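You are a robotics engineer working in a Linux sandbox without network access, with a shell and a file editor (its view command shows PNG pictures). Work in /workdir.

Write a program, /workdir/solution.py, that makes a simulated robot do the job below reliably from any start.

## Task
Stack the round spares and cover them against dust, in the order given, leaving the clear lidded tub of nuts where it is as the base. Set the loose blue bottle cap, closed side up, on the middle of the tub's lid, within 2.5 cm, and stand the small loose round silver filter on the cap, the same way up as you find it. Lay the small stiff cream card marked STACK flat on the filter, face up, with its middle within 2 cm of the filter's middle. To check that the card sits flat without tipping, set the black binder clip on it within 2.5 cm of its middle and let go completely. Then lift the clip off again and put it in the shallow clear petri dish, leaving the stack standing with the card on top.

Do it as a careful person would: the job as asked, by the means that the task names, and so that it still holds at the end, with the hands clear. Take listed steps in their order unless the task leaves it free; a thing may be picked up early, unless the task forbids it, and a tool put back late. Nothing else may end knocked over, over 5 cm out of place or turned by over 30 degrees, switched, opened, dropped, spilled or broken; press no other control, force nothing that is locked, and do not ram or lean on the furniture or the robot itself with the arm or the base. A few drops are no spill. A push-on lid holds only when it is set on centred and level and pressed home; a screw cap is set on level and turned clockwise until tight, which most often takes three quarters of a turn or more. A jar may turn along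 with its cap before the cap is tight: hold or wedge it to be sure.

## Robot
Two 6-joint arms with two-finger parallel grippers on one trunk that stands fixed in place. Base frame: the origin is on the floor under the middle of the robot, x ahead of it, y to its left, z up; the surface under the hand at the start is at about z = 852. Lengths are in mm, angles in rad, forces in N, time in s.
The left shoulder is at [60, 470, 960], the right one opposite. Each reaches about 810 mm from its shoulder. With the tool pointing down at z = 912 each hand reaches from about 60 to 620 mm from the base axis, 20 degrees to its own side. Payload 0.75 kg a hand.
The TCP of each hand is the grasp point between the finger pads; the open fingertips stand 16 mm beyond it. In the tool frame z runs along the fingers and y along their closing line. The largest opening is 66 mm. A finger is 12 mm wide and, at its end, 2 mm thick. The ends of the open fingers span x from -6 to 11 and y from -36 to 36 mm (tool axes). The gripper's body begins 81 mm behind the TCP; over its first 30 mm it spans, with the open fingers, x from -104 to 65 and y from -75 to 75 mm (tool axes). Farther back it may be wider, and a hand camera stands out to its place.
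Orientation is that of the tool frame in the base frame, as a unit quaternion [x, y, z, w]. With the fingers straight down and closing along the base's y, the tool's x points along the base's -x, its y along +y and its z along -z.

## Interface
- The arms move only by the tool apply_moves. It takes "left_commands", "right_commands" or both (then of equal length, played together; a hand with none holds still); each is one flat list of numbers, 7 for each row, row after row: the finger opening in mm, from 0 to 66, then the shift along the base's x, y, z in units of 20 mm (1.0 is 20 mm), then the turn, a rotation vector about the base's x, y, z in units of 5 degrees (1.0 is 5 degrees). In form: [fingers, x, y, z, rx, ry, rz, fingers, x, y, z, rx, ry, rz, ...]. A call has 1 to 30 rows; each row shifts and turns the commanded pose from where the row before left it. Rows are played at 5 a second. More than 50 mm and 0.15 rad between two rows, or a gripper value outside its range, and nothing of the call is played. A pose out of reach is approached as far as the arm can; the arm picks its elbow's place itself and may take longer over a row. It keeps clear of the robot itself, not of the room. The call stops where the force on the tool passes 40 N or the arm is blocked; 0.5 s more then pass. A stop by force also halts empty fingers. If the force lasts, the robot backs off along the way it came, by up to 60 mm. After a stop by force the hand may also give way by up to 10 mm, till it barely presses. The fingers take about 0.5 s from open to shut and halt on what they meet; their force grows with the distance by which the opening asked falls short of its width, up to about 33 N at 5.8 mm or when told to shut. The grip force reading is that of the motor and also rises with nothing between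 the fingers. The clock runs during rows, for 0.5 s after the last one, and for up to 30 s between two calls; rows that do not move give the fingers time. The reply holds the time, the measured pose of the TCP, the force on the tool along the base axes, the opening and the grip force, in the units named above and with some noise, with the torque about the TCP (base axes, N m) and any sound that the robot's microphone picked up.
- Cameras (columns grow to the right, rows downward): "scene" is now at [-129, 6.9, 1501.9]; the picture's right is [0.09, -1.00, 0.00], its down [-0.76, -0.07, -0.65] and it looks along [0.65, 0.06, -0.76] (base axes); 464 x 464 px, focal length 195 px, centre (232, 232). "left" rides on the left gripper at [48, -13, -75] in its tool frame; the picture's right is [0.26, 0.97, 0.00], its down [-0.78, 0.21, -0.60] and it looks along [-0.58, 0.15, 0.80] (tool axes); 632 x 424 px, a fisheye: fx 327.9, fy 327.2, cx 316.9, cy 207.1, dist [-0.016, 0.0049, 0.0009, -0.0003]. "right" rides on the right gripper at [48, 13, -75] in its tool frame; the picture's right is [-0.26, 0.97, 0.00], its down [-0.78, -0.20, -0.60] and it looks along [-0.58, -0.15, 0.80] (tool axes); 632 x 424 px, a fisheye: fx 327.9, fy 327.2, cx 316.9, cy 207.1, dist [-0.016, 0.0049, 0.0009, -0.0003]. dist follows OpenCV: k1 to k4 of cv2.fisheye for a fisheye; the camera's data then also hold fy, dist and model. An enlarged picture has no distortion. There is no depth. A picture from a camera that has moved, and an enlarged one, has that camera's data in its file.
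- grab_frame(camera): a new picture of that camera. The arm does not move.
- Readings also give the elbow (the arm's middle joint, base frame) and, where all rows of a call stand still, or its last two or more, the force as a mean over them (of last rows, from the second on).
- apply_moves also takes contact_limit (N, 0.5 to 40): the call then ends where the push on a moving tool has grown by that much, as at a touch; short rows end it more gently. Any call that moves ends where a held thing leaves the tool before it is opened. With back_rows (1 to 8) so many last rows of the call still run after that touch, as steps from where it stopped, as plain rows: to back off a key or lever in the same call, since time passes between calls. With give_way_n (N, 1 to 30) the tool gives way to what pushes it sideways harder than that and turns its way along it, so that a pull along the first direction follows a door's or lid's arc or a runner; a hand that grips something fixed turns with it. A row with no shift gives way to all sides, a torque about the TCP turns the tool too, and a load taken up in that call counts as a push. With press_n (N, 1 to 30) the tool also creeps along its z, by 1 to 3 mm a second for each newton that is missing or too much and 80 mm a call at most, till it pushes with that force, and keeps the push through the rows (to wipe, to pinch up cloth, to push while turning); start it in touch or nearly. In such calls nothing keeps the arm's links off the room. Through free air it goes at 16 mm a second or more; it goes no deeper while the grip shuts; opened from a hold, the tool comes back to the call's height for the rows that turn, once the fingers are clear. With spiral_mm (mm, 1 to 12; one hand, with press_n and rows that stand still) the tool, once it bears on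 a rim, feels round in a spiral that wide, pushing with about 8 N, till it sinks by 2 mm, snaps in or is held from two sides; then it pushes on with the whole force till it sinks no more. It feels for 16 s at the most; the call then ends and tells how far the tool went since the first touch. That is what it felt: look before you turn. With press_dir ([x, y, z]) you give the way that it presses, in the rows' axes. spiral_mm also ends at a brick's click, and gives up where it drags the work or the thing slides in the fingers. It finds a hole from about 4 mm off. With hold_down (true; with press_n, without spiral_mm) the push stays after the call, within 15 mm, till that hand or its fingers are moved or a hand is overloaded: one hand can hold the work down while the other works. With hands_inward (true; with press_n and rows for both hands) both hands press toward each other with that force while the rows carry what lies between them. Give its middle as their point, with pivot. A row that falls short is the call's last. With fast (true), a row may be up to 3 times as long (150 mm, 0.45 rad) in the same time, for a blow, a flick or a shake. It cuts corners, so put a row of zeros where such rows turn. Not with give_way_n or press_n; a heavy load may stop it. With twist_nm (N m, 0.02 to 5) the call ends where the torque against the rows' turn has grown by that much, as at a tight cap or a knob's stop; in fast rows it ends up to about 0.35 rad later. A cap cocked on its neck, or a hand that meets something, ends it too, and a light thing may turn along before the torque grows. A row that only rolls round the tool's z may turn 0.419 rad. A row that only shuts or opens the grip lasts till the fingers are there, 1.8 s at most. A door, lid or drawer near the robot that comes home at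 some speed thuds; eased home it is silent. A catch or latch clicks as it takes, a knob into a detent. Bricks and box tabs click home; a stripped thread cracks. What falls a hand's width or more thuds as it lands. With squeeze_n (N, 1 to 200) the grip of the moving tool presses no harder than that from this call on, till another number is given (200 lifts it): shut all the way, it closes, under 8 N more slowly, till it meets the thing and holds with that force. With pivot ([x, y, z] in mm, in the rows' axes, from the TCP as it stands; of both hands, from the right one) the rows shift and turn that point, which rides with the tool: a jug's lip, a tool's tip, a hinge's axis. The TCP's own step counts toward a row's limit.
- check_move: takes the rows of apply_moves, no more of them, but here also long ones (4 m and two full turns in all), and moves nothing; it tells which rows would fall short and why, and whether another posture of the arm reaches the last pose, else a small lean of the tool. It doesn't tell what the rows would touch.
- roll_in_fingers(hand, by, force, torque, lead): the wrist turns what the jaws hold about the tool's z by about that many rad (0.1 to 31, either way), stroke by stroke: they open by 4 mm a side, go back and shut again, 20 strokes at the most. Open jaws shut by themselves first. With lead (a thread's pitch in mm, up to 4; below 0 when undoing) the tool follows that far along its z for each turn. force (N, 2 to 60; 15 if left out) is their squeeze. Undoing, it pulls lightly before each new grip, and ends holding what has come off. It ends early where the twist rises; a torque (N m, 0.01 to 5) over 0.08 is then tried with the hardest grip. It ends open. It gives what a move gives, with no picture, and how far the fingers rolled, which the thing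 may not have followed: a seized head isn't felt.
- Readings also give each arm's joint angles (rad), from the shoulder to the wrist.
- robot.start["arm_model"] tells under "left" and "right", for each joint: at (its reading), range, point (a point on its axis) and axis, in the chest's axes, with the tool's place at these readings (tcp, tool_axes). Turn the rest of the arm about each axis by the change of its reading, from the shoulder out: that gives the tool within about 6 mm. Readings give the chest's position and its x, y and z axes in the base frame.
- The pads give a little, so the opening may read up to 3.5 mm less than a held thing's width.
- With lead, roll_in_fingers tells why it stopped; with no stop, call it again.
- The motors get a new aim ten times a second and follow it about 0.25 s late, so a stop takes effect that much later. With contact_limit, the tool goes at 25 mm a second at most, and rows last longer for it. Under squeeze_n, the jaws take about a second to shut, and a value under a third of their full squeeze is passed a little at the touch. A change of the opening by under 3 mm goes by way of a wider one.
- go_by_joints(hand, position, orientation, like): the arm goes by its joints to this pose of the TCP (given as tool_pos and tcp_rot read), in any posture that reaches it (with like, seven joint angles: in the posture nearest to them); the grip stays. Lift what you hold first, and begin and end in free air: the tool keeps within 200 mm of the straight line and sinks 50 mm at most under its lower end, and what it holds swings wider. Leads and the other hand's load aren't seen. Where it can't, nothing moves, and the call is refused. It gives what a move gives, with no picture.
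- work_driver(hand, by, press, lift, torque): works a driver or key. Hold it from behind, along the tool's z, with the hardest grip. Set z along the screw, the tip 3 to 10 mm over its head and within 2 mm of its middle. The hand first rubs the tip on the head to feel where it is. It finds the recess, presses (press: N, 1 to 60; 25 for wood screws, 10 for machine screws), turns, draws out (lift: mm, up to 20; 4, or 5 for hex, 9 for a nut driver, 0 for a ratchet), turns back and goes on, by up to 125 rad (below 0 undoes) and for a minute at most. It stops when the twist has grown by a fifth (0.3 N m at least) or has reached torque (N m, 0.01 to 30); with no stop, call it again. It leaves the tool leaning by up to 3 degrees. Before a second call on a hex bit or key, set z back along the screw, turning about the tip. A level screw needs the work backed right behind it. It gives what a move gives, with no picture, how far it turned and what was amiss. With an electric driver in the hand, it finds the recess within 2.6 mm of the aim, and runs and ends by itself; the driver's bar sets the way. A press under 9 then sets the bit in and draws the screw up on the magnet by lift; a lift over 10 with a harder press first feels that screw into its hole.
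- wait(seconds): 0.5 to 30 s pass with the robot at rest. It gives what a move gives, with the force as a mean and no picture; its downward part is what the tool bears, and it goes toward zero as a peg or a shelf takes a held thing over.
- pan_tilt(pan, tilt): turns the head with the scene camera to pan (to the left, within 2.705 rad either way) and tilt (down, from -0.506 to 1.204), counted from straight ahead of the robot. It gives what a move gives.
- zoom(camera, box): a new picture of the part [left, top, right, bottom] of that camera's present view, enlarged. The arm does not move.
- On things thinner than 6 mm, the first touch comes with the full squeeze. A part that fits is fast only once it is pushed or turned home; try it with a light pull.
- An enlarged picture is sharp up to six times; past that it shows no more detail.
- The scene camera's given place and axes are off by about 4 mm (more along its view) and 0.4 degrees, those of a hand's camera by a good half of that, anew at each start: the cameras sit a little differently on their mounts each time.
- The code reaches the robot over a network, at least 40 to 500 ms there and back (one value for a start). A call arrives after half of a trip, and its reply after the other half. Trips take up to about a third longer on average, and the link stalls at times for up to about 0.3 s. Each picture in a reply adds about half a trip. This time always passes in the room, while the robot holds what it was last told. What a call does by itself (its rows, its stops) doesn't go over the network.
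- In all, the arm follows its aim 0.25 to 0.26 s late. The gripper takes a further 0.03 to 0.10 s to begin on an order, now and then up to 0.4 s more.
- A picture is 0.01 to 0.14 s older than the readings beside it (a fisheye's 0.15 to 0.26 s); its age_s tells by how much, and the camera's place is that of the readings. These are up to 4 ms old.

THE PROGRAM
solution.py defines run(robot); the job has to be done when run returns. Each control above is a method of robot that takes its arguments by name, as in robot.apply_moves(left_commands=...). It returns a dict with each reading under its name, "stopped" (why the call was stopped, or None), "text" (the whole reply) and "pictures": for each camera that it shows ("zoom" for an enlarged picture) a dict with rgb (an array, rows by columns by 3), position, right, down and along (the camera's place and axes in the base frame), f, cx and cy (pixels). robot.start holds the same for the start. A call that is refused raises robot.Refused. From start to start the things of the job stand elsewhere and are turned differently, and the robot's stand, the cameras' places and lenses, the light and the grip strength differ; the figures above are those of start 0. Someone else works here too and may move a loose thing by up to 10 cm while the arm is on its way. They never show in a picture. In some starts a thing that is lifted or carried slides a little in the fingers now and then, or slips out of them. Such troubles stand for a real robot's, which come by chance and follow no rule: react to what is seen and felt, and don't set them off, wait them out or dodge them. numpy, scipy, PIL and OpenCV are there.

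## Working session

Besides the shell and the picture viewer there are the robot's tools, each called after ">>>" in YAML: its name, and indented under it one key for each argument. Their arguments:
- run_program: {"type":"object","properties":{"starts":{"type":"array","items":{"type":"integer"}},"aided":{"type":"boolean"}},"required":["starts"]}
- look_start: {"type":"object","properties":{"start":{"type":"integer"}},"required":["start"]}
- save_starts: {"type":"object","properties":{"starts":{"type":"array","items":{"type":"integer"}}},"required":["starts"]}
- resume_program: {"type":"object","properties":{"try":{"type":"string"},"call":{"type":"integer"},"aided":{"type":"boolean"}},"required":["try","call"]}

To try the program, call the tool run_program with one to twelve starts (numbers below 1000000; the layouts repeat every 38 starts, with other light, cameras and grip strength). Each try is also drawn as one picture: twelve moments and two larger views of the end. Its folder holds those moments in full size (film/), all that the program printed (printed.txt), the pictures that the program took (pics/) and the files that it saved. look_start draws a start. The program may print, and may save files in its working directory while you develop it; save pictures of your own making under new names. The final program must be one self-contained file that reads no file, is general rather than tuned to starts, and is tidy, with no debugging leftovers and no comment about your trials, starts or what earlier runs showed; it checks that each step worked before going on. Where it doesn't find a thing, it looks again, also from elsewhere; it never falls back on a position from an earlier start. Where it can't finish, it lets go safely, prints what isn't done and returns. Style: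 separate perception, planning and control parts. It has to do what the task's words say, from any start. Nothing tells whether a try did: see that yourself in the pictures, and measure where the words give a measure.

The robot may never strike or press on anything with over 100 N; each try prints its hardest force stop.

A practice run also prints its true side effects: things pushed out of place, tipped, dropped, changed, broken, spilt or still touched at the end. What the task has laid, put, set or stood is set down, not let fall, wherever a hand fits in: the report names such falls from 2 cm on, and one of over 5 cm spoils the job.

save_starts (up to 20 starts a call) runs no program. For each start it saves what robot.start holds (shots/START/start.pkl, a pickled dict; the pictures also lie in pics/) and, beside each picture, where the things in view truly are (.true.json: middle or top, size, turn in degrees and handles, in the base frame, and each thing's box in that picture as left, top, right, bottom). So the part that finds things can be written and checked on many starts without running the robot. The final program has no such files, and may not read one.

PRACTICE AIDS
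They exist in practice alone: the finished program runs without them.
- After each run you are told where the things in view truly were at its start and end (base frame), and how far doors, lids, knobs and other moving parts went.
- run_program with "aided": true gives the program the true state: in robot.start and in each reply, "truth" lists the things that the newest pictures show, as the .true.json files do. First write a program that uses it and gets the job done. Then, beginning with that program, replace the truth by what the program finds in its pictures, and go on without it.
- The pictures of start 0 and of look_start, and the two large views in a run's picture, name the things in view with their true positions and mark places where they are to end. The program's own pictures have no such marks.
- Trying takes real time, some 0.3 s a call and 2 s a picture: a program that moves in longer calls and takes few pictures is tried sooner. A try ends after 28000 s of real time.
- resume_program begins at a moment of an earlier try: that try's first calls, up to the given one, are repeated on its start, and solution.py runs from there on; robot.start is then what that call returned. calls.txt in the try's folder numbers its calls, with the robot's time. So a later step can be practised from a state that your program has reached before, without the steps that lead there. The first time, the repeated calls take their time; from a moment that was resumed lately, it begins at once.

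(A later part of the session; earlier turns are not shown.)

```bash
cd /workdir && cat src/60_control.py
```

```text
# ======================================================================================
# Control
# ======================================================================================


LIGHT_JOINTS = np.array([True, False, False, True, True, True])


def friction_band(model, joints):
    """Middle and half width of the range by which each joint's aim can lead it while it rests."""
    elbow, wrist, tool = model.chain(joints)
    outward = unit(np.r_[(wrist - model.shoulder)[:2], 0.0])
    levers = (np.array([elbow, wrist, tool.at]) - model.shoulder) @ outward / 1000.0
    load = levers @ [11.0, 13.0, 4.6]
    middle = [0.0, -0.0023 * load, -0.006, 0.0, 0.0, 0.0]
    half = [0.002, 0.010 + 0.0008 * abs(load), 0.008, 0.003, 0.004, 0.003]
    return np.array(middle), np.array(half)


class Link:
    """The robot, its latest readings and its cameras."""

    def __init__(self, robot):
        self.robot = robot
        self.readings = robot.start
        self.calibration = Calibration({
            side: self._tool(side).inverse() @ self._pose(robot.start["pictures"][side]) for side in SIDES})
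        self._wide = {name: self._view(name, picture) for name, picture in robot.start["pictures"].items()}

    def call(self, control, **arguments):
        try:
            reply = getattr(self.robot, control)(**arguments)
        except self.robot.Refused as refusal:
            raise Trouble(f"{control} was refused: {refusal}") from refusal
        if "left_tool_pos" in reply:
            self.readings = reply
        return reply

    def motors(self, side, tool=None):
        coarse = np.delete(self.readings[f"{side}_joint angles"], 2)
        return NOMINAL[side].sharpened(coarse, tool or self._tool(side))

    def picture(self, camera):
        """A full picture, placed by the readings alone."""
        picture = self.call("grab_frame", camera=camera)["pictures"][camera]
        self._wide[camera] = self._view(camera, picture)
        return self._wide[camera]

    def enlarged(self, camera, middle, half):
        """An enlarged square of the camera's view, placed by the readings alone."""
        size = self._wide[camera].size
        half = min(max(half, size[0] / 12), size.min() / 2)
        middle = np.clip(middle, half, size - half)
        box = [float(edge) for edge in np.r_[middle - half, middle + half]]
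        return self._view(camera, self.call("zoom", camera=camera, box=box)["pictures"]["zoom"])

    def outlook(self, camera):
        """What the camera covers now, without taking a picture."""
        motors = None if camera == "scene" else self.motors(camera)
        return self.calibration.corrected(replace(self._wide[camera], motors=motors))

    def close_up(self, camera, points):
        """A calibrated, enlarged picture that holds these points."""
        pixels = self.outlook(camera).project(points)
        low, high = pixels.min(0), pixels.max(0)
        return self.calibration.corrected(self.enlarged(camera, (low + high) / 2, (high - low).max() / 2))

    def _tool(self, side):
        return Pose(np.array(self.readings[f"{side}_tool_pos"]),
                    Rotation.from_quat(self.readings[f"{side}_tcp_rot"]).as_matrix())

    @staticmethod
    def _pose(picture):
        axes = np.array([picture["right"], picture["down"], picture["along"]]).T
        return Pose(np.array(picture["position"]), Rotation.from_matrix(axes).as_matrix())

    def _view(self, camera, picture):
        view = View(camera, picture["rgb"], self._pose(picture),
                    np.array([picture["f"], picture.get("fy", picture["f"])]),
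                    np.array([picture["cx"], picture["cy"]]) - 0.5,
                    picture["dist"] if picture.get("model") == "fisheye" else None)
        if camera == "scene":
            return view
        tool = view.pose @ self.calibration.mounts[camera].inverse()
        return replace(view, motors=self.motors(camera, tool), opening=self.readings[f"{camera}_grip_width"])


class Arm:
    """One arm.  Poses and joints are the calibrated ones; friction is made up for joint by joint."""

    def __init__(self, link, side):
        self.link, self.side = link, side
        self.opening = OPEN
        self._forget_aim()

    @property
    def model(self):
        return self.link.calibration.kinematics(self.side)

    @property
    def joints(self):
        return self.link.motors(self.side) + self.link.calibration.offsets(self.side)

    @property
    def pose(self):
        return self.model.forward(self.joints)

    @property
    def width(self):
        return self.link.readings[f"{self.side}_grip_width"]

    def follow(self, path, pace=30.0, **options):
        """Go through these joint vectors, by about `pace` mm a row, easing in and out."""
        knots = np.array([self.joints, *path])
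        poses = [self.model.forward(joints) for joints in knots]
        changes = np.array([a.change_to(b) for a, b in zip(poses, poses[1:])])
        lengths = np.maximum(norm(changes[:, :3]), 330.0 * np.abs(np.diff(knots, axis=0)).max(1))
        lengths = np.r_[0.0, np.cumsum(np.maximum(lengths, 330.0 * norm(changes[:, 3:])) + 1e-6)]
        rows = int(np.ceil(1.3 * lengths[-1] / pace))
        time = np.arange(1, rows + 1) / rows
        along = lengths[-1] * (time - 0.3 * np.sin(2 * np.pi * time) / (2 * np.pi))
        self._drive(np.array([np.interp(along, lengths, column) for column in knots.T]).T, **options)

    def straight(self, target, pace=20.0, **options):
        path = straight_path(self.model, self.joints, target)
        if path is None:
            raise Mishap(f"the {self.side} hand cannot go straight to {target.at.round()}")
        self.follow(path, pace, **options)

    def swing(self, joints):
        """Go to a posture through free air, also where the wrist has to flip."""
        aim = joints - self.link.calibration.offsets(self.side)
        pose = NOMINAL[self.side].forward(aim)
        reply = self.link.call("go_by_joints", hand=self.side, position=pose.at.tolist(),
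                               orientation=Rotation.from_matrix(pose.axes).as_quat().tolist(),
                               like=np.insert(aim, 2, 0.0).tolist())
        self._check(reply)
        middle, half = friction_band(self.model, joints)
        self._aim = aim
        self._lead = np.clip((joints - self.joints - middle) / half, -1.0, 1.0)

    def settle(self, target, point=(0.0, 0.0, 0.0), tolerance=1.5, lean=0.035, tries=7):
        """Bring a point of the hand to where `target` has it; the wrist does the fine work."""
        for _ in range(tries):
            miss = self._miss(self.pose, target, point)
            if norm(miss[:3]) < tolerance and norm(miss[3:]) < lean:
                break
            goal = self.wrist_posture(target, point)
            miss = self._miss(self.model.forward(goal), target, point)
            if norm(miss[:3]) > 0.9 * tolerance or norm(miss[3:]) > 0.9 * lean:
                goal = self.model.nearest_posture(target, self.joints)
            if goal is None:
                raise Mishap(f"{target.at.round()} is out of the {self.side} hand's reach")
            self.follow([goal], pace=8.0)
        return norm(self._miss(self.pose, target, point)[:3])

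    def ease(self, target, point):
        """The last few millimetres, in one slow move: by the light joints alone where they can do it."""
        goal = self.wrist_posture(target, point)
        if abs(self._miss(self.model.forward(goal), target, point)[2]) > 0.6:
            self.straight(target, 3.0)
        else:
            self.follow([goal], pace=4.0)

    def wrist_posture(self, target, point=(0.0, 0.0, 0.0)):
        """The joints that come nearest to `target` with shoulder and elbow left as they are."""
        joints, weight = self.joints, np.array([1.0, 1.0, 3.0, 25.0, 25.0, 25.0])
        for _ in range(3):
            pose, slope = self.model.forward(joints), self.model.jacobian(joints)
            slope[:3] += np.cross(slope[3:].T, pose.axes @ point).T
            slope = np.vstack([weight[:, None] * slope[:, LIGHT_JOINTS], 3.0 * np.eye(4)])
            miss = np.r_[weight * self._miss(pose, target, point), np.zeros(4)]
            joints[LIGHT_JOINTS] += np.linalg.lstsq(slope, miss, rcond=None)[0]
        return joints

    def fingers(self, opening, rows=1, **options):
        """Open or shut the fingers evenly over so many rows."""
        openings = np.linspace(self.opening, opening, rows + 1)[1:]
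        self._play([self._aim] * (rows + 2), [*openings, opening, opening], **options)

    @staticmethod
    def _miss(pose, target, point):
        return np.r_[target.outward(point) - pose.outward(point), pose.change_to(target)[3:]]

    def _drive(self, path, **options):
        """Play one row for each joint vector, then rest the aims in the middle of their bands."""
        start = self.joints
        middle, half = friction_band(self.model, start)
        bias = self._aim - start - middle - self._lead * half
        moving = np.abs(np.r_[[start], path] - start).max(0) > 0.0008
        aims, lead, last = [], self._lead, start
        for joints in path:
            lead = np.where(np.abs(joints - last) > 1e-5, np.sign(joints - last), lead) * moving
            middle, half = friction_band(self.model, joints)
            aims.append(joints + bias + middle + lead * half)
            last = joints
        aims += [aims[-1]] * 2
        self._play(aims, [self.opening] * len(aims), **options)
        self._lead = np.clip((self._aim - bias - self.joints - middle) / half, -1.0, 1.0)

    def _play(self, aims, openings, **options):
        rows, pose = [], NOMINAL[self.side].forward(self._aim)
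        for aim, opening in zip(aims, openings):
            change = pose.change_to(NOMINAL[self.side].forward(aim))
            parts = int(np.ceil(max(norm(change[:3]) / 48.0, norm(change[3:]) / 0.145, 1e-9)))
            rows += [np.r_[opening, change[:3] / 20.0 / parts, np.degrees(change[3:]) / 5.0 / parts]] * parts
            pose = pose.nudged(change)
        self._aim, self.opening = aims[-1], openings[-1]
        for batch in np.array_split(np.array(rows), int(np.ceil(len(rows) / 30))):
            self._check(self.link.call("apply_moves", **{f"{self.side}_commands": batch.ravel().tolist()},
                                       **options))

    def _check(self, reply):
        if reply["stopped"]:
            self._forget_aim()
            raise Mishap(f"the {self.side} arm was stopped: {reply['stopped']}")

    def _forget_aim(self):
        self._aim, self._lead = self.link.motors(self.side), np.zeros(6)
```

```bash
cd /workdir && cat src/70_job.py; cat dev/x_spy.py dev/x4.py; cat dev/looks.py 2>/dev/null || cat looks.py
```

```text
# ======================================================================================
# The job
# ======================================================================================

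SURVEY_POSES = {  # place of the hand; its heading, tilt and roll in degrees
    "left": [((350, 270, 1090), (-35, 0, 0)), ((330, 330, 1060), (-10, 15, 45)), ((400, 180, 1070), (-65, 20, -40)),
             ((500, 300, 1080), (-25, 30, 0)), ((420, 40, 1100), (-35, 45, 60)), ((380, 60, 1090), (-80, 35, -50)),
             ((300, 200, 1060), (-50, 5, 0))],
    "right": [((320, -170, 1090), (50, 0, 0)), ((340, -80, 1070), (65, 15, 40)), ((330, -130, 1060), (25, 20, -45)),
              ((460, -230, 1110), (25, 5, 0)), ((420, -60, 1090), (50, 35, 0)), ((330, -20, 1080), (70, 25, -60))]}
PARKED = {"left": ((280, 380, 1220), (-22, 15, 0)), "right": ((280, -380, 1220), (22, 15, 0))}
LOOKOUTS = [("right", ((470, -270, 1100), (15, 5, 0)), np.array([580.0, -240.0])),
            ("right", ((430, -90, 1100), (42, 18, 0)), np.array([540.0, 0.0])),
            ("right", ((290, -170, 1100), (40, 0, 0)), np.array([370.0, -100.0])),
            ("left", ((500, 230, 1110), (-25, 15, 0)), np.array([640.0, 170.0])),
            ("left", ((300, 170, 1100), (-45, 0, 0)), np.array([380.0, 100.0])),
            ("left", ((340, 370, 1100), (-15, 0, 0)), np.array([450.0, 340.0]))]
WIDTH = {CAP: 47.0, FILTER: 37.0, CARD: 0.0, CLIP: 25.5}
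SQUEEZE = 20.0
DISH_FLOOR = 4.0
STEPS = ((CAP, TUB), (FILTER, CAP), (CARD, FILTER), (CLIP, CARD), (CLIP, DISH))
ALLOWED_OFFSET = {TUB: 20.0, CAP: 8.0, FILTER: 12.0, CARD: 20.0, DISH: 25.0}
PRECISION = {CAP: 2.5, FILTER: 1.5, CARD: 1.2, CLIP: 1.2}
IN_HAND = np.array([2.5, 0.7, 2.5, 0.02, 0.06, 0.02])


def hand_pose(at, degrees):
    return Pose(np.array(at, float), hand_axes(*np.radians(degrees)))


class Job:
    def __init__(self, robot):
        self.link = Link(robot)
        self.calibration = self.link.calibration
        self.room = Room(self.calibration)
        self.eyes = Eyes(self.link)
        self.arms = {side: Arm(self.link, side) for side in SIDES}
        self.planners = {side: Planner(self.room, side) for side in SIDES}
        self.loads = dict.fromkeys(SIDES)
        self.doubts = []
        self.last_seen = {}

    def survey(self):
        left = self.arms["left"]
        start = left.pose
        if start.at[1] > 480.0:
            left.straight(start.shifted([-15.0, 0.0, 0.0]))
            left.straight(Pose(np.array([start.at[0] - 15.0, 560.0, min(start.at[2], 1170.0)]), start.axes), 30.0)
            left.straight(hand_pose((215, 400, 1170), (-10, 0, 0)), 30.0)
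        for side, arm in self.arms.items():
            arm.swing(self.planners[side].posture(hand_pose(*PARKED[side])))
        self.link.call("pan_tilt", pan=0.0, tilt=0.75)
        wide = self.link.picture("scene")
        tiles = [self.link.enlarged("scene", wide.project(middle), 0.0) for middle in TILE_MIDDLES]
        self.calibration.set_map(tiles)
        views = []
        for side, arm in self.arms.items():
            matched = 0
            for pose in SURVEY_POSES[side]:
                arm.follow([arm.model.nearest_posture(hand_pose(*pose), arm.joints)], 40.0)
                views.append(self.link.picture(side))
                matched += self.calibration.learn(views[-1], (15, 3) if matched else (40, 8, 3))
            arm.follow([self.planners[side].posture(hand_pose(*PARKED[side]))], 40.0)
        for view in list(self.calibration.sightings):
            self.calibration.learn(view, (3,))
        self.views = [self.calibration.corrected(view) for view in tiles]

    # Finding

    def top_of(self, shape):
        return self.room.places[shape].at + (DISH_FLOOR if shape is DISH else shape.height) * UP

    def surfaces(self, shape):
        """The grids of places at which the thing could stand."""
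        def round_about(middle, reach):
            places = level_grid([(value - reach, value + reach) for value in middle[:2]], middle[2], shape.step)
            return places[norm(places - middle) < reach]

        if shape is BOX:
            return [round_about(self.room.places[CARD].at * [1, 1, 0] + self.room.bench * UP, 120.0)]
        levels = [self.room.bench + rise for rise in ((BOX.height, 0.0) if shape is CARD else (0.0,))]
        holders = {CAP: (TUB,), FILTER: (TUB, CAP), CARD: (FILTER,), CLIP: (TUB, CARD, DISH, BOX)}.get(shape, ())
        return ([level_grid(SEARCH_AREA, level, shape.step).reshape(-1, 3) for level in levels]
                + [round_about(self.top_of(holder), holder.radius) for holder in holders
                   if holder in self.room.places and shape in self.last_seen])

    def viewpoints(self, shape):
        """Sets of pictures to search, from the handiest to those for which a hand has to move."""
        hint = self.last_seen.get(shape)
        if shape is BOX:
            yield [self.eyes.tile("scene", self.room.places[CARD].at - BOX.height / 2 * UP, 210.0)]
        elif hint is None:
            yield self.views
        else:
            yield [self.eyes.tile("scene", hint, 150.0 + shape.radius)]
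            yield [self.eyes.tile("scene", middle) for middle in TILE_MIDDLES]
        if hint is None:
            hint = self.room.places[BOX].at + [150.0, 0.0, 0.0] if BOX in self.room.places else TILE_MIDDLES.mean(0)
        for side, pose, middle in sorted(LOOKOUTS, key=lambda lookout: norm(lookout[2] - hint[:2])):
            self.travel(side, hand_pose(*pose))
            views = [self.eyes.tile(side, np.r_[middle, self.room.bench] + 75.0 * spoke, 100.0) for spoke in spokes(4, 0.5)]
            self.park(side)
            yield views

    def locate(self, shape):
        """Make sure of a thing's place; if it is not where it was, search for it."""
        known = self.room.places.pop(shape, None)
        if known:
            fit = self.eyes.measure("scene", shape, known, shape.standing(3.0))
            note('locate', shape.name, fit.quality, fit.pose.at - known.at)
            if self.belief(shape, fit) > 0.8 * CONVINCING[shape]:
                return self.settle_on(shape, fit.pose)
            self.last_seen[shape] = known.at
        best = Fit(None, 0.0)
        for views in self.viewpoints(shape):
            fits = [Fit(fit.pose, self.belief(shape, fit))
                    for places in self.surfaces(shape) for fit in search(shape, views, places)]
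            note('search', shape.name, views[0].camera, [(round(f.quality, 2), f.pose.at.round().tolist()) for f in sorted(fits, key=lambda f: -f.quality)[:3]])
            best = max([best, *fits], key=lambda fit: fit.quality)
            if best.quality > CONVINCING[shape]:
                break
        if best.quality < 0.75 * CONVINCING[shape]:
            raise Trouble(f"the {shape.name} cannot be found")
        return self.settle_on(shape, best.pose)

    def settle_on(self, shape, pose):
        self.room.places[shape], self.last_seen[shape] = pose, pose.at

    def belief(self, shape, fit):
        """A fit's quality, less a part for each time that a close look found nothing there."""
        return fit.quality - 0.15 * sum(other is shape and is_same(shape, fit.pose, pose) for other, pose in self.doubts)

    def look_closely(self, side, shape, pose):
        """The thing's pose as the hand's own camera has it."""
        fit = self.eyes.measure(side, shape, pose, shape.standing(3.0) + [0.0, 0.0, 1.5, 0.0, 0.0, 0.0])
        note('close', shape.name, fit.quality, fit.pose.at - pose.at, np.degrees(wrap(fit.pose.yaw - pose.yaw)))
        if fit.quality > PRESENT:
            return fit.pose
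        fit = self.eyes.measure("scene", shape, self.room.places[shape], shape.standing(1.5))
        note('close by scene', fit.quality)
        if shape is not CLIP and fit.quality > 0.8 * CONVINCING[shape]:
            return pose
        self.doubts.append((shape, pose))
        raise Mishap(f"the {shape.name} is not where it was")

    # Moving

    def travel(self, side, hand):
        arm, planner = self.arms[side], self.planners[side]
        goal = planner.posture(hand)
        if goal is None:
            raise Mishap(f"{hand.at.round()} is out of the {side} hand's reach")
        if np.abs(goal - arm.joints).max() > 0.06:
            arm.follow(planner.route(arm.joints, goal, arm.width, self.loads[side]), 32.0 if self.loads[side] else 44.0)

    def park(self, side):
        self.travel(side, hand_pose(*PARKED[side]))

    def take(self, side, shape, plan):
        arm, grip, pose = self.arms[side], plan.grip, plan.pose
        if arm.opening != grip.opening:
            arm.fingers(grip.opening)
        self.travel(side, pick_poses(shape, pose, grip)[0])
        pose = self.look_closely(side, shape, pose)
        ready = pick_poses(shape, pose, grip)[1]
        arm.straight(ready, 14.0)
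        note('settle', arm.settle(ready, PINCH))
        pose = self.look_closely(side, shape, pose)
        hand = pick_poses(shape, pose, grip)[2]
        arm.ease(hand, PINCH)
        note('eased', arm.pose.outward(PINCH) - hand.outward(PINCH))
        held = (pose @ grip.prising).inverse() @ arm.pose
        arm.fingers(0.0, 6 if shape is CARD else 1, squeeze_n=SQUEEZE)
        note('width', arm.width)
        if abs(arm.width - WIDTH[shape]) > 5.0:
            arm.fingers(grip.opening)
            arm.straight(pick_poses(shape, pose, grip)[0], 10.0)
            raise Mishap(f"the fingers did not close on the {shape.name}")
        del self.room.places[shape]
        self.loads[side] = (shape, held @ Pose(np.array([0.0, held.inward(grip.hand.at)[1], 0.0])))
        arm.ease(raised(arm.pose, 8.0), PINCH)
        arm.straight(backed_off(arm.pose, 20.0).shifted(20.0 * UP), 10.0)
        self.check_load(side)

    def check_load(self, side, offset=0.0):
        """Make sure that the thing is still in the fingers, and see how it sits there."""
        arm, (shape, grip) = self.arms[side], self.loads[side]
        camera, hand = ("scene", arm.pose.shifted(-offset)) if shape is CARD else (side, arm.pose)
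        pose = hand @ grip.inverse()
        self.last_seen[shape] = pose.at * [1.0, 1.0, 0.0] + self.room.bench * UP
        spread = IN_HAND if shape is not CARD else [3.0, 0.3, 3.0, 0.03, 0.06, 0.02]
        fit = self.eyes.measure(camera, shape, pose, spread, hand @ Pose(PINCH))
        ch = pose.change_to(fit.pose); note('held', shape.name, fit.quality, ch[:3], np.degrees(ch[3:] @ hand.axes), arm.width)
        if shape is CARD:
            self.eyes.close_up(side, shape, pose)
        if abs(arm.width - WIDTH[shape]) > 5.0 or (shape is CARD and fit.quality < PRESENT):
            self.loads[side] = None
            raise Mishap(f"the {shape.name} has slipped out of the fingers")
        if fit.quality > PRESENT:
            self.loads[side] = (shape, fit.pose.inverse() @ hand)

    def set_down(self, side, pose, opening, support=None):
        arm, (shape, grip) = self.arms[side], self.loads[side]
        point, offset = BALANCE.get(shape, np.zeros(3)), np.zeros(3)
        self.travel(side, raised(pose @ grip, 30.0))
        for rise in (9.0, -0.7):
            if support:
                offset = self.look_closely(side, support, self.room.places[support]).at - self.room.places[support].at
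            self.check_load(side, offset)
            grip = self.loads[side][1]
            target = raised(pose.shifted(offset) @ grip, rise)
            if rise > 0.0:
                note('settle', arm.settle(target, grip.inward(point), PRECISION[shape]))
        arm.ease(target, grip.inward(point))
        note('eased', arm.pose.outward(grip.inward(point)) - target.outward(grip.inward(point)))
        probe(self, 'down', shape)
        pose = level_pose(pose.at, (arm.pose @ grip.inverse()).yaw)
        arm.fingers(opening)
        self.loads[side] = None
        self.settle_on(shape, pose)
        arm.straight(place_poses(shape, arm.pose @ grip.inverse(), Grip(grip, opening))[2], 7.0)

    def slide_card(self, spot):
        """Draw the card with a fingertip till it juts out from the box far enough to be pinched."""
        card, options = self.room.places[CARD], []
        for goal in jutting_poses(card, self.room.places[BOX]):
            self.room.places[CARD] = goal
            plan = self.planners["left"].transfer(CARD, spot)
            options += [(plan.cost + norm(goal.at - card.at) / 100.0, goal)] if plan else []
        self.room.places[CARD] = card
        for (_, goal), side in product(sorted(options, key=lambda option: option[0]), SIDES[::-1]):
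            hand = self.planners[side].drag(self.top_of(CARD), goal.at + CARD.height * UP)
            if hand:
                break
        else:
            raise Trouble("the card lies where no finger gets under it")
        arm = self.arms[side]
        arm.fingers(0.0, squeeze_n=SQUEEZE)
        self.travel(side, raised(hand, 30.0))
        arm.settle(raised(hand, 9.0), TIP, 3.0)
        arm.ease(raised(hand, -5.0), TIP)
        note('pressed', arm.pose.outward(TIP) - hand.outward(TIP), goal.at - card.at)
        arm.straight(arm.pose.shifted(goal.at - card.at), 5.0)
        note('dragged', arm.pose.outward(TIP) - hand.outward(TIP))
        arm.ease(raised(arm.pose, 30.0), TIP)
        self.settle_on(CARD, goal)
        self.park(side)

    def relay(self, shape, spot, taker):
        """Bring a thing that the left hand cannot use as it lies to a bare spot of the bench."""
        spots = self.free_spots(shape)
        plans = {side: self.planners[side].relay(shape, spots, taker, spot) for side in SIDES}
        side = min(SIDES, key=lambda side: plans[side].cost if plans[side] else np.inf)
        if plans[side] is None:
            raise Trouble(f"no hand can get at the {shape.name}")
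        plan = plans[side]
        note('relay', side, plan.cost, plan.pose.at, len(spots))
        self.take(side, shape, self.planners[side].pick(shape, plan.grip))
        self.set_down(side, plan.pose, plan.grip.opening)
        self.park(side)

    def free_spots(self, shape):
        spots = self.calibration.bare_spots()
        return spots[
            np.min([other.distance(pose.inward(spots)) for other, pose in self.room.places.items()
                    if other is not shape], axis=0) > shape.radius + 25.0]

    # The steps

    def spot_on(self, support):
        """Where a thing is to rest on this support."""
        if support is CARD:
            return self.top_of(FILTER) + CARD.height * UP
        if support is TUB:
            inward = (self.planners["left"].model.shoulder - self.top_of(TUB)) * [1.0, 1.0, 0.0]
            return self.top_of(TUB) + unit(inward) * np.clip(norm(inward) - 690.0, 0.0, 14.0)
        return self.top_of(support)

    def rests_on(self, shape, support):
        offset = self.room.places[shape].at - self.top_of(support)
        return abs(offset[2]) < 4.5 and norm(offset[:2]) < ALLOWED_OFFSET[support]

    def bring(self, shape, support):
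        planner = self.planners["left"]
        self.locate(support)
        spot = self.spot_on(support)
        if self.loads["left"] is None:
            if shape is CARD:
                self.locate(BOX)
            plan = planner.transfer(shape, spot)
            note('plan', shape.name, plan and plan.cost)
            if plan is None or plan.cost > DEAR:
                return self.slide_card(spot) if shape is CARD else self.relay(shape, spot, planner)
            self.take("left", shape, plan)
            self.opening = CARD_RELEASE if shape is CARD else plan.grip.opening
        place = planner.place(shape, Grip(self.loads["left"][1], self.opening), spot)
        if place is None:
            raise Trouble(f"the {shape.name} cannot be brought to the {support.name} as it is held")
        self.set_down("left", place.pose, self.opening, support)
        self.park("left")
        probe(self, 'parked', shape)

    def put(self, shape, support):
        """One attempt at a step; tells whether it is done."""
        if self.loads["left"] is None:
            self.locate(shape)
            if self.rests_on(shape, support):
                return True
        self.bring(shape, support)
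        return False

    def ready_clip(self):
        """See to it that the clip can be picked up once the card is on the stack; tells whether it can."""
        self.locate(CLIP)
        taker = Planner(self.room.supposing(replace(CARD, half=None), Pose(self.top_of(FILTER))), "left")
        plan = taker.transfer(CLIP, self.spot_on(CARD))
        note('ready clip', plan and plan.cost)
        if plan and plan.cost < DEAR:
            return True
        self.relay(CLIP, self.spot_on(CARD), taker)
        return False

    def persist(self, attempt, *arguments):
        for _ in range(7):
            try:
                if attempt(*arguments):
                    return
            except Mishap as mishap:
                print(f"{mishap}; trying again")
                note('MISHAP', mishap); probe(self, 'mishap', arguments[0] if arguments else CLIP)
                self.recover()
        raise Trouble("too many attempts have failed")

    def recover(self):
        for side, arm in self.arms.items():
            if self.loads[side]:
                try:
                    self.check_load(side)
                except Mishap:
                    pass
            self.park(side)

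    def work(self):
        self.survey()
        for shape in (TUB, CAP, FILTER, DISH, CARD, BOX, CLIP):
            self.locate(shape)
        for shape, support in STEPS:
            if shape is CARD:
                self.persist(self.ready_clip)
            self.persist(self.put, shape, support)
            note('DONE', shape.name, support.name)
import pickle, time, json
np.set_printoptions(suppress=True,linewidth=200,precision=2)
D=np.radians
LOG=open('log.txt','a'); STATE={'views':[],'n':0}
NAMES={'tub':'tub lid','cap':'cap','filter':'spare filter','card':'sample card','clip':'binder clip','dish':'weighing dish','glove box':'box of nitrile gloves'}
def note(*a):
    l=STATE.get('link')
    print('[%d t%.0f v%d]'%(STATE['n'],l.readings['t'] if l else 0,len(STATE['views'])-1),*[('%.2f'%x if isinstance(x,float) else x) for x in a],file=LOG,flush=True)
def conv(o):
    if isinstance(o,View): return {'__view':1,**{k:conv(v) for k,v in o.__dict__.items()}}
    if isinstance(o,Pose): return {'__pose':1,'at':o.at,'axes':o.axes}
    if isinstance(o,(list,tuple)): return [conv(x) for x in o]
    if isinstance(o,dict): return {k:conv(v) for k,v in o.items()}
    return o
def dumpviews(name,obj): pickle.dump(conv(obj),open(name,'wb'))
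def spy(job):
    link=job.link; STATE['link']=link
    link.truths={t['name']:t for t in link.robot.start.get('truth') or []}
    call=link.call
    def c(*a,**k):
        STATE['n']+=1
        r=call(*a,**k)
        for t in r.get('truth') or []: link.truths[t['name']]=t
        return r
    link.call=c
    close=job.eyes.close_up
    def cu(camera,shape,pose):
        v=close(camera,shape,pose)
        STATE['views'].append({'view':v,'shape':shape.name,'pose':pose,'truth':dict(link.truths),'hand':{s:a.pose for s,a in job.arms.items()},'n':STATE['n']}); return v
    job.eyes.close_up=cu
def true(job,shape):
    t=job.link.truths.get(NAMES[shape.name])
    return t and (t.get('centre') or t.get('top'),t['yaw'],t.get('tilt'),t.get('foot_top_z'))
def probe(job,what,shape):
    if not job.link.truths: return
    job.eyes.close_up('scene',shape,job.room.places.get(shape) or job.arms['left'].pose)
    note('TRUE',what,*[(s.name,true(job,s)) for s in {CAP:[CAP,TUB],FILTER:[FILTER,CAP],CARD:[CARD,FILTER],CLIP:[CLIP,CARD]}[shape]])
def finish(job):
    note('cpu',time.process_time())
    dumpviews('views.pkl',{'looks':STATE['views'],'survey':getattr(job,'views',[]),'errors':job.calibration.errors,'mounts':job.calibration.mounts,'places':{s.name:p for s,p in job.room.places.items()}})
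def run(robot):
    job=Job(robot); spy(job)
    try: job.work()
    except Trouble as t: print('TROUBLE',t); note('TROUBLE',t)
    finally: finish(job)
from t9 import *
SH['glove box']=BOX
d=load(sys.argv[1]+'/views.pkl'); L=d['looks']; idx=[int(a) for a in sys.argv[2:]] or range(len(L)); ims=[]
for i in idx:
    l=L[i]; v=l['view']; s=SH[l['shape']]
    im=draw(v,dots=[edges_of(v,s,l['pose'])],gamma=.8)
    if v.hidden is not None: cv2.drawContours(im,cv2.findContours(v.hidden.astype(np.uint8),0,1)[0],-1,(0,255,0),1)
    im=cv2.resize(im,(380,380),interpolation=cv2.INTER_AREA); cv2.putText(im,'%d %s %s'%(i,v.camera,s.name),(3,14),0,.5,(255,255,0),1,cv2.LINE_AA); ims.append(im)
show(ims,4)
```

```bash
cd /workdir && for s in 1 2 12; do echo "=== $s"; cat runs/012_start$s/log.txt | cut -c1-230 | awk '/DONE filter/{f=1} f' | head -50; done
```

```text
=== 1
[103 t218 v23] DONE filter cap
[104 t218 v24] locate clip 0.46 [ 0.12 -0.04  0.  ]
[104 t218 v24] ready clip 4.23
[105 t218 v25] locate card 0.73 [-0.23 -0.06  0.  ]
[106 t218 v26] locate filter 0.64 [0.13 0.01 0.  ]
[107 t218 v27] locate glove box 0.44 [ 0.28 -0.01  0.  ]
[107 t218 v27] plan card 3.37
[110 t230 v28] close card 0.82 [-1.05  1.9   0.79] -0.05
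[112 t234 v28] settle 1.09
[113 t234 v29] close card 0.81 [ 0.25  0.14 -0.34] -0.07
[114 t238 v29] eased [1.65 0.15 3.52]
[115 t242 v29] width 0.30
[118 t247 v30] held card 0.13 [ 2.61 -0.51 -0.16] [-0.18 -0.23  0.38] 0.30
[119 t247 v31] MISHAP the card has slipped out of the fingers
[120 t247 v32] TRUE mishap ('card', ([410.0, -252.0, 971.0], -90.0, 14, [954.0, 988.0])) ('filter', ([623.0, 63.0, 1011.0], -79.0, 0, [1000.0, 1022.0]))
[122 t255 v32] search card scene [(np.float64(0.47), [421.0, -278.0, 918.0]), (np.float64(0.46), [652.0, -81.0, 852.0]), (np.float64(0.45), [421.0, -364.0, 918.0])]
[131 t255 v32] search card scene [(np.float64(0.45), [581.0, -77.0, 918.0]), (np.float64(0.43), [479.0, -276.0, 852.0]), (np.float64(0.42), [652.0, -81.0, 852.0])]
[137 t272 v32] search card right [(np.float64(0.19), [231.0, -8.0, 852.0]), (np.float64(0.16), [227.0, -59.0, 918.0]), (np.float64(0.14), [231.0, -38.0, 852.0])]
[143 t280 v32] search card right [(np.float64(0.45), [456.0, -263.0, 852.0]), (np.float64(0.39), [633.0, -194.0, 918.0]), (np.float64(0.34), [674.0, -215.0, 852.0])]
[149 t291 v32] search card right [(np.float64(0.41), [627.0, -107.0, 852.0]), (np.float64(0.38), [580.0, -125.0, 918.0]), (np.float64(0.38), [652.0, -81.0, 852.0])]
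[155 t300 v32] search card left [(np.float64(0.13), [231.0, 43.0, 852.0]), (np.float64(0.11), [231.0, 32.0, 852.0]), (np.float64(0.09), [231.0, 54.0, 852.0])]
[161 t309 v32] search card left [(np.float64(0.21), [652.0, 55.0, 852.0]), (np.float64(0.19), [632.0, 36.0, 852.0]), (np.float64(0.18), [579.0, 71.0, 918.0])]
[167 t316 v32] search card left []
[168 t316 v33] locate filter 0.67 [ 0.09 -0.01  0.  ]
[169 t316 v34] locate glove box 0.33 [-0.08  0.33  0.  ]
[169 t316 v34] plan card None
[173 t335 v34] pressed [-0.34 -0.95  1.6 ] [-0.02 27.23  0.  ]
[174 t338 v34] dragged [ 4.14 18.55  1.71]
[178 t352 v35] locate card 0.23 [ 2.42 -0.12  0.  ]
[179 t352 v35] search card scene [(np.float64(0.53), [510.0, -393.0, 852.0]), (np.float64(0.44), [448.0, -348.0, 918.0]), (np.float64(0.44), [613.0, -102.0, 918.0])]
[180 t352 v36] locate filter 0.67 [0. 0. 0.]
[181 t352 v37] locate glove box 0.03 [1.05 1.58 0.  ]
[182 t352 v37] search glove box scene [(np.float64(0.28), [427.0, -306.0, 852.0]), (np.float64(0.22), [430.0, -306.0, 852.0]), (np.float64(0.19), [457.0, -304.0, 852.0])]
[182 t352 v37] plan card None
[182 t352 v37] TROUBLE the card lies where no finger gets under it
[182 t352 v37] cpu 54.96
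=== 2
[96 t189 v24] DONE filter cap
[97 t189 v25] locate clip 0.72 [0.13 0.27 0.  ]
[97 t189 v25] ready clip None
[97 t189 v25] relay right 10.19 [ 350.35 -112.67  851.52] 179
[100 t198 v26] close clip 0.83 [-0.44 -1.52  3.77] -0.46
[103 t204 v26] settle 1.15
[104 t204 v27] close clip 0.78 [-0.46 -0.52 -0.14] 0.12
[105 t207 v27] eased [-0.29 -0.82  1.  ]
[106 t208 v27] width 25.40
[109 t214 v28] held clip 0.24 [-3.2   2.92 -0.21] [-0.49 -1.91  1.26] 25.40
[112 t228 v29] held clip 0.21 [ 2.57 -1.15 -1.12] [-0.27 -0.88  0.6 ] 25.40
[117 t236 v29] settle 0.13
[118 t236 v30] held clip 0.17 [ 1.69 -0.95  0.44] [-0.63 -0.02  0.38] 25.40
[119 t239 v30] eased [-0.44  0.37  3.54]
[120 t239 v31] TRUE down ('clip', ([354.0, -115.0, 858.0], -137.0, 0, [852.0, 864.0])) ('card', ([420.0, -205.0, 918.0], -90.0, 0, [918.0, 918.0]))
[124 t249 v32] locate clip 0.56 [ 2.98 -0.92  0.  ]
[124 t249 v32] ready clip 3.63
[125 t249 v33] locate card 0.80 [-0.07  0.08  0.  ]
[126 t249 v34] locate filter 0.78 [0.03 0.05 0.  ]
[127 t249 v35] locate glove box 0.32 [0.   0.02 0.  ]
[127 t249 v35] plan card 4.03
[130 t260 v36] close card 0.52 [0.18 1.   0.05] 0.27
[134 t267 v36] settle 0.60
[135 t267 v37] close card 0.47 [ 1.13 -5.56 -3.55] -0.51
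[136 t273 v37] eased [ 0.11 -1.    1.81]
[137 t275 v37] width 0.00
[140 t281 v38] held card 0.08 [ 0.39 -0.46  0.06] [-0.12  0.7  -0.19] 0.00
[141 t281 v39] MISHAP the card has slipped out of the fingers
[142 t281 v40] TRUE mishap ('card', ([413.0, -212.0, 959.0], -92.0, 19, [938.0, 980.0])) ('filter', ([436.0, 42.0, 1011.0], 63.0, 0, [1000.0, 1022.0]))
[144 t289 v40] search card scene [(np.float64(0.47), [503.0, -352.0, 852.0]), (np.float64(0.45), [442.0, -225.0, 918.0]), (np.float64(0.43), [395.0, -225.0, 918.0])]
[153 t289 v40] search card scene [(np.float64(0.46), [503.0, -352.0, 852.0]), (np.float64(0.42), [696.0, -137.0, 852.0]), (np.float64(0.41), [503.0, -243.0, 852.0])]
[159 t304 v40] search card right [(np.float64(0.58), [480.0, -192.0, 852.0]), (np.float64(0.54), [480.0, -192.0, 852.0]), (np.float64(0.5), [427.0, -218.0, 852.0])]
[160 t304 v41] locate filter 0.75 [0.02 0.   0.  ]
[161 t304 v42] locate glove box 0.32 [0.26 0.09 0.  ]
[161 t304 v42] plan card None
[161 t304 v42] TROUBLE the card lies where no finger gets under it
[161 t304 v42] cpu 49.31
=== 12
[112 t206 v28] DONE filter cap
[113 t206 v29] locate clip 0.37 [ 0.1  -0.02  0.  ]
[113 t206 v29] ready clip None
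[113 t206 v29] relay right 6.76 [ 415.76 -116.62  851.46] 164
[116 t214 v30] close clip 0.79 [-1.38 -0.77  0.54] 0.82
[122 t222 v30] settle 1.48
[123 t222 v31] close clip 0.73 [-0.51 -0.55  0.42] 1.00
[124 t225 v31] eased [0.98 0.55 0.28]
[125 t226 v31] width 25.40
[128 t235 v32] held clip 0.68 [-0.35  1.59 -0.23] [ 0.56 -0.46 -1.7 ] 25.40
[130 t239 v33] held clip 0.72 [ 0.5  -0.78  1.16] [ 0.34 -0.39  0.29] 25.40
[133 t244 v33] settle 0.76
[134 t244 v34] held clip 0.70 [-0.04  0.64 -0.47] [0.57 0.11 0.15] 25.40
[135 t246 v34] eased [-0.27  0.15  1.23]
[136 t246 v35] TRUE down ('clip', ([415.0, -113.0, 858.0], -149.0, 1, [851.0, 864.0])) ('card', ([370.0, -255.0, 918.0], -90.0, 0, [918.0, 918.0]))
[140 t254 v36] locate clip 0.48 [-0.05  0.89  0.  ]
[140 t254 v36] ready clip 3.22
[141 t254 v37] locate card 0.51 [-0.01 -0.16  0.  ]
[142 t254 v38] locate filter 0.35 [0.11 0.05 0.  ]
[143 t254 v39] locate glove box 0.47 [0.31 0.03 0.  ]
[143 t254 v39] plan card 3.08
[147 t268 v40] close card 0.15 [ 0.84 -0.24 -0.33] 0.32
[148 t268 v41] close by scene 0.45
[154 t278 v41] settle 0.71
[155 t278 v42] close card 0.26 [-2.65 -6.13  1.27] -0.30
[157 t289 v42] eased [-2.97  1.68 -2.73]
[158 t294 v42] width 0.00
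[161 t298 v43] held card 0.60 [-3.25  4.11  0.19] [ 0.48 -0.16  0.2 ] 0.00
[167 t326 v45] close filter 0.03 [ 1.13 -1.29 -0.14] 0.00
[168 t326 v46] close by scene 0.25
[168 t326 v46] MISHAP the filter is not where it was
[169 t326 v47] TRUE mishap ('card', ([542.0, 85.0, 1057.0], -31.0, 9, [1045.0, 1070.0])) ('filter', ([539.0, 82.0, 1011.0], 47.0, 0, [1000.0, 1022.0]))
[170 t326 v48] held card 0.70 [-2.45 -0.67  0.11] [-0.75 -0.77  0.65] 0.00
[174 t336 v50] locate filter 0.36 [-0.15 -0.25  0.  ]
[175 t336 v50] search filter scene [(np.float64(0.49), [575.0, 86.0, 973.0]), (np.float64(0.48), [742.0, 108.0, 851.0]), (np.float64(0.48), [543.0, 82.0, 999.0])]
[178 t349 v51] close filter 0.05 [-1.08 -0.25  0.63] 0.00
[179 t349 v52] close by scene 0.42
[180 t349 v53] held card 0.70 [ 3.22 -4.33  0.73] [ 0.43  1.21 -0.42] 0.00
[187 t360 v54] settle 0.67
[188 t360 v55] close filter 0.26 [ 6.9   0.34 -0.75] 0.00
[189 t360 v56] held card 0.22 [-2.7   3.3   3.62] [-4.09 -1.31 -1.18] 3.10
[190 t360 v57] MISHAP the card has slipped out of the fingers
[191 t360 v58] TRUE mishap ('card', ([577.0, 88.0, 1014.0], -90.0, 17, [993.0, 1035.0])) ('filter', ([537.0, 80.0, 1013.0], 47.0, 17, [997.0, 1030.0]))
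[194 t370 v58] search card scene [(np.float64(0.54), [650.0, -106.0, 851.0]), (np.float64(0.45), [536.0, -77.0, 917.0]), (np.float64(0.41), [536.0, -77.0, 917.0])]
[195 t370 v59] locate filter 0.02 [0.09 0.28 0.  ]
[196 t370 v59] search filter scene [(np.float64(0.26), [655.0, -60.0, 851.0]), (np.float64(0.24), [557.0, -60.0, 851.0]), (np.float64(0.2), [572.0, -60.0, 851.0])]
[205 t370 v59] search filter scene [(np.float64(0.32), [772.0, 433.0, 851.0]), (np.float64(0.31), [770.0, 504.0, 851.0]), (np.float64(0.3), [758.0, 504.0, 851.0])]
[211 t381 v59] search filter right [(np.float64(0.13), [654.0, -65.0, 851.0]), (np.float64(0.12), [580.0, -65.0, 851.0]), (np.float64(0.12), [657.0, -65.0, 851.0])]
[217 t388 v59] search filter left [(np.float64(0.12), [544.0, 136.0, 973.0]), (np.float64(0.11), [592.0, 217.0, 851.0]), (np.float64(0.08), [651.0, 58.0, 851.0])]
[223 t395 v59] search filter left [(np.float64(0.08), [331.0, 173.0, 851.0]), (np.float64(0.08), [367.0, 139.0, 851.0]), (np.float64(0.06), [351.0, 153.0, 851.0])]
```

```bash
cd /workdir && ls runs/012_start1 runs/012_start1/film; cat dev/t9.py | head -60; cat dev/util.py | head -80
```

```text
runs/012_start1:
calls.txt
film
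film.png
log.txt
pics
printed.txt
solution.py
views.pkl

runs/012_start1/film:
00_0s.png
01_20s.png
02_40s.png
03_64s.png
04_94s.png
05_113s.png
06_149s.png
07_177s.png
08_218s.png
09_258s.png
10_304s.png
11_356s.png
from util import *
NAMES={'tub':'tub lid','cap':'cap','filter':'spare filter','card':'sample card','clip':'binder clip','dish':'weighing dish'}
SH={s.name:s for s in(TUB,CAP,FILTER,CARD,CLIP,DISH)}
def true_pose(T,n):
    t=T[NAMES[n]]; c=t.get('centre') or t['top']
    return level_pose([c[0],c[1],918 if n=='card' else 852],np.radians(t['yaw']-90*(n=='clip')))
def edges_of(v,s,p): return p.outward(s.edges[s.seen(p.inward(v.pose.at)),:3])
def crop(v,s,p,size=300,dots=True,text=None,gamma=.8,m=1.25):
    u=v.project(p.outward(s.bounds())); c=(u.min(0)+u.max(0))/2; h=(u.max(0)-u.min(0)).max()/2*m; k=size/(2*h)
    im=cv2.warpAffine(v.rgb,np.array([[k,0,size/2-k*c[0]],[0,k,size/2-k*c[1]]]),(size,size),flags=cv2.INTER_CUBIC)
    im=(255*(im/255.)**gamma).astype(np.uint8)
    if dots:
        for q in (v.project(edges_of(v,s,p))-c)*k+size/2: cv2.circle(im,(int(q[0]*16),int(q[1]*16)),10,(255,0,0),-1,cv2.LINE_AA,4)
    if text: cv2.putText(im,text,(3,14),0,.45,(255,255,0),1,cv2.LINE_AA)
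    return im
if __name__=='__main__':
  n=sys.argv[1]; s=SH[n]; ims=[]
  for run in sorted(glob.glob('../runs/009_start*')):
    d=load(run+'/survey.pkl'); cal=calib(d); tp=true_pose(d['truth'],n); t0=time.time(); F=[]
    step={'tub':5,'card':5,'dish':3}.get(n,2.5)
    G=level_grid(((220,780),(-400,520)),tp.at[2],step).reshape(-1,3)
    for v in d['tiles']:
        v=cal.corrected(v); F+=[(q,p,v) for q,p in candidates(v,s,G,step)]
    F.sort(key=lambda f:-f[0]); good=[f for f in F if norm(f[1].at-tp.at)<12]; bad=[f for f in F if norm(f[1].at-tp.at)>=12]
    print(run[-7:],'t %.1f'%(time.time()-t0),'true',[('%.2f'%q,(p.at-tp.at)[:2].round(1).tolist(),int(np.degrees(wrap(p.yaw-tp.yaw,s.symmetry))) if s.symmetry else '') for q,p,v in good[:2]],'false',[('%.2f'%q,p.at[:2].round().tolist()) for q,p,v in bad[:2]])
    for L in(good,bad):
        ims.append(crop(L[0][2],s,L[0][1],250,text='%s %.2f'%(run[-7:],L[0][0])) if L else np.zeros((250,250,3),np.uint8))
  show(ims,6)
import sys,pickle,glob,os,time
sys.path.insert(0,'/workdir/dev')
from sol import *
np.set_printoptions(suppress=True,linewidth=200,precision=2)
def load(f):
    def conv(o):
        if isinstance(o,dict):
            if '__view' in o: return View(**{k:conv(v) for k,v in o.items() if k!='__view'})
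            if '__pose' in o: return Pose(o['at'],o['axes'])
            return {k:conv(v) for k,v in o.items()}
        if isinstance(o,list): return [conv(x) for x in o]
        return o
    return conv(pickle.load(open(f,'rb')))
def ring(c,r,z,n=72):
    a=np.linspace(0,2*np.pi,n); return np.c_[c[0]+r*np.cos(a),c[1]+r*np.sin(a),np.full(n,z)]
def draw(view,lines=(),dots=(),scale=1,gamma=1,text=None):
    im=view.rgb if gamma==1 else (255*(view.rgb/255.)**gamma).astype(np.uint8)
    im=cv2.resize(im,None,fx=scale,fy=scale,interpolation=cv2.INTER_CUBIC).copy()
    for l in lines:
        u=(view.project(l)+.5)*scale-.5; cv2.polylines(im,[(u*16).astype(np.int32)],False,(255,0,0),1,cv2.LINE_AA,4)
    for l in dots:
        for u in ((view.project(l)+.5)*scale-.5).reshape(-1,2): cv2.circle(im,(int(u[0]*16),int(u[1]*16)),12,(255,0,0),-1,cv2.LINE_AA,4)
    if text: cv2.putText(im,text,(3,14),cv2.FONT_HERSHEY_SIMPLEX,.45,(255,255,0),1,cv2.LINE_AA)
    return im
def show(ims,cols=4,size=None,out='/workdir/view/a.png'):
    if size: ims=[cv2.resize(i,(size,int(i.shape[0]*size/i.shape[1])),interpolation=cv2.INTER_AREA) for i in ims]
    h=max(i.shape[0] for i in ims); w=max(i.shape[1] for i in ims); rows=(len(ims)+cols-1)//cols
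    M=np.zeros((h*rows,w*min(cols,len(ims)),3),np.uint8)
    for k,i in enumerate(ims):
        if i.ndim==2: i=np.dstack([i]*3)
        M[k//cols*h:k//cols*h+i.shape[0],k%cols*w:k%cols*w+i.shape[1]]=i
    cv2.imwrite(out,M[...,::-1])
def calib(d):
    c=Calibration(d['mounts']); c.errors=d['errors']; c.scene_pose=d['tiles'][0].pose; return c
def free_pose(cal,v):
    v=cal.corrected(v); p0=v.pose
    for reach in (8,3,3):
        s=cal._sight(v,reach)
        if s is None: return None
        own,sr=s; P=cal._spots(sr,cal.errors)
        r=least_squares(lambda x:(unit(v.pose.nudged(x).inward(P))-own).ravel()/.002,np.zeros(6),loss='soft_l1',x_scale=[1,1,1,.005,.005,.005])
        v=replace(v,pose=v.pose.nudged(r.x))
    return p0.change_to(v.pose),len(own),np.sqrt(np.diag(np.linalg.inv(r.jac.T@r.jac)))*np.std(r.fun)
```

```bash
cd /workdir/dev && python3 looks.py ../runs/012_start1 28 29 30 31 && cp ../view/a.png ../view/b.png && python3 looks.py ../runs/012_start2 36 37 38 39 && cp ../view/a.png ../view/c.png && python3 looks.py ../runs/012_start12 40 42 43 44 45 46 48 49 51 53 55 56 && python3 -c "
import cv2,numpy as np
a=[cv2.imread('/workdir/view/%s.png'%n) for n in 'bc']; cv2.imwrite('/workdir/view/b.png',np.vstack(a))"
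```

```text
(no output)
```

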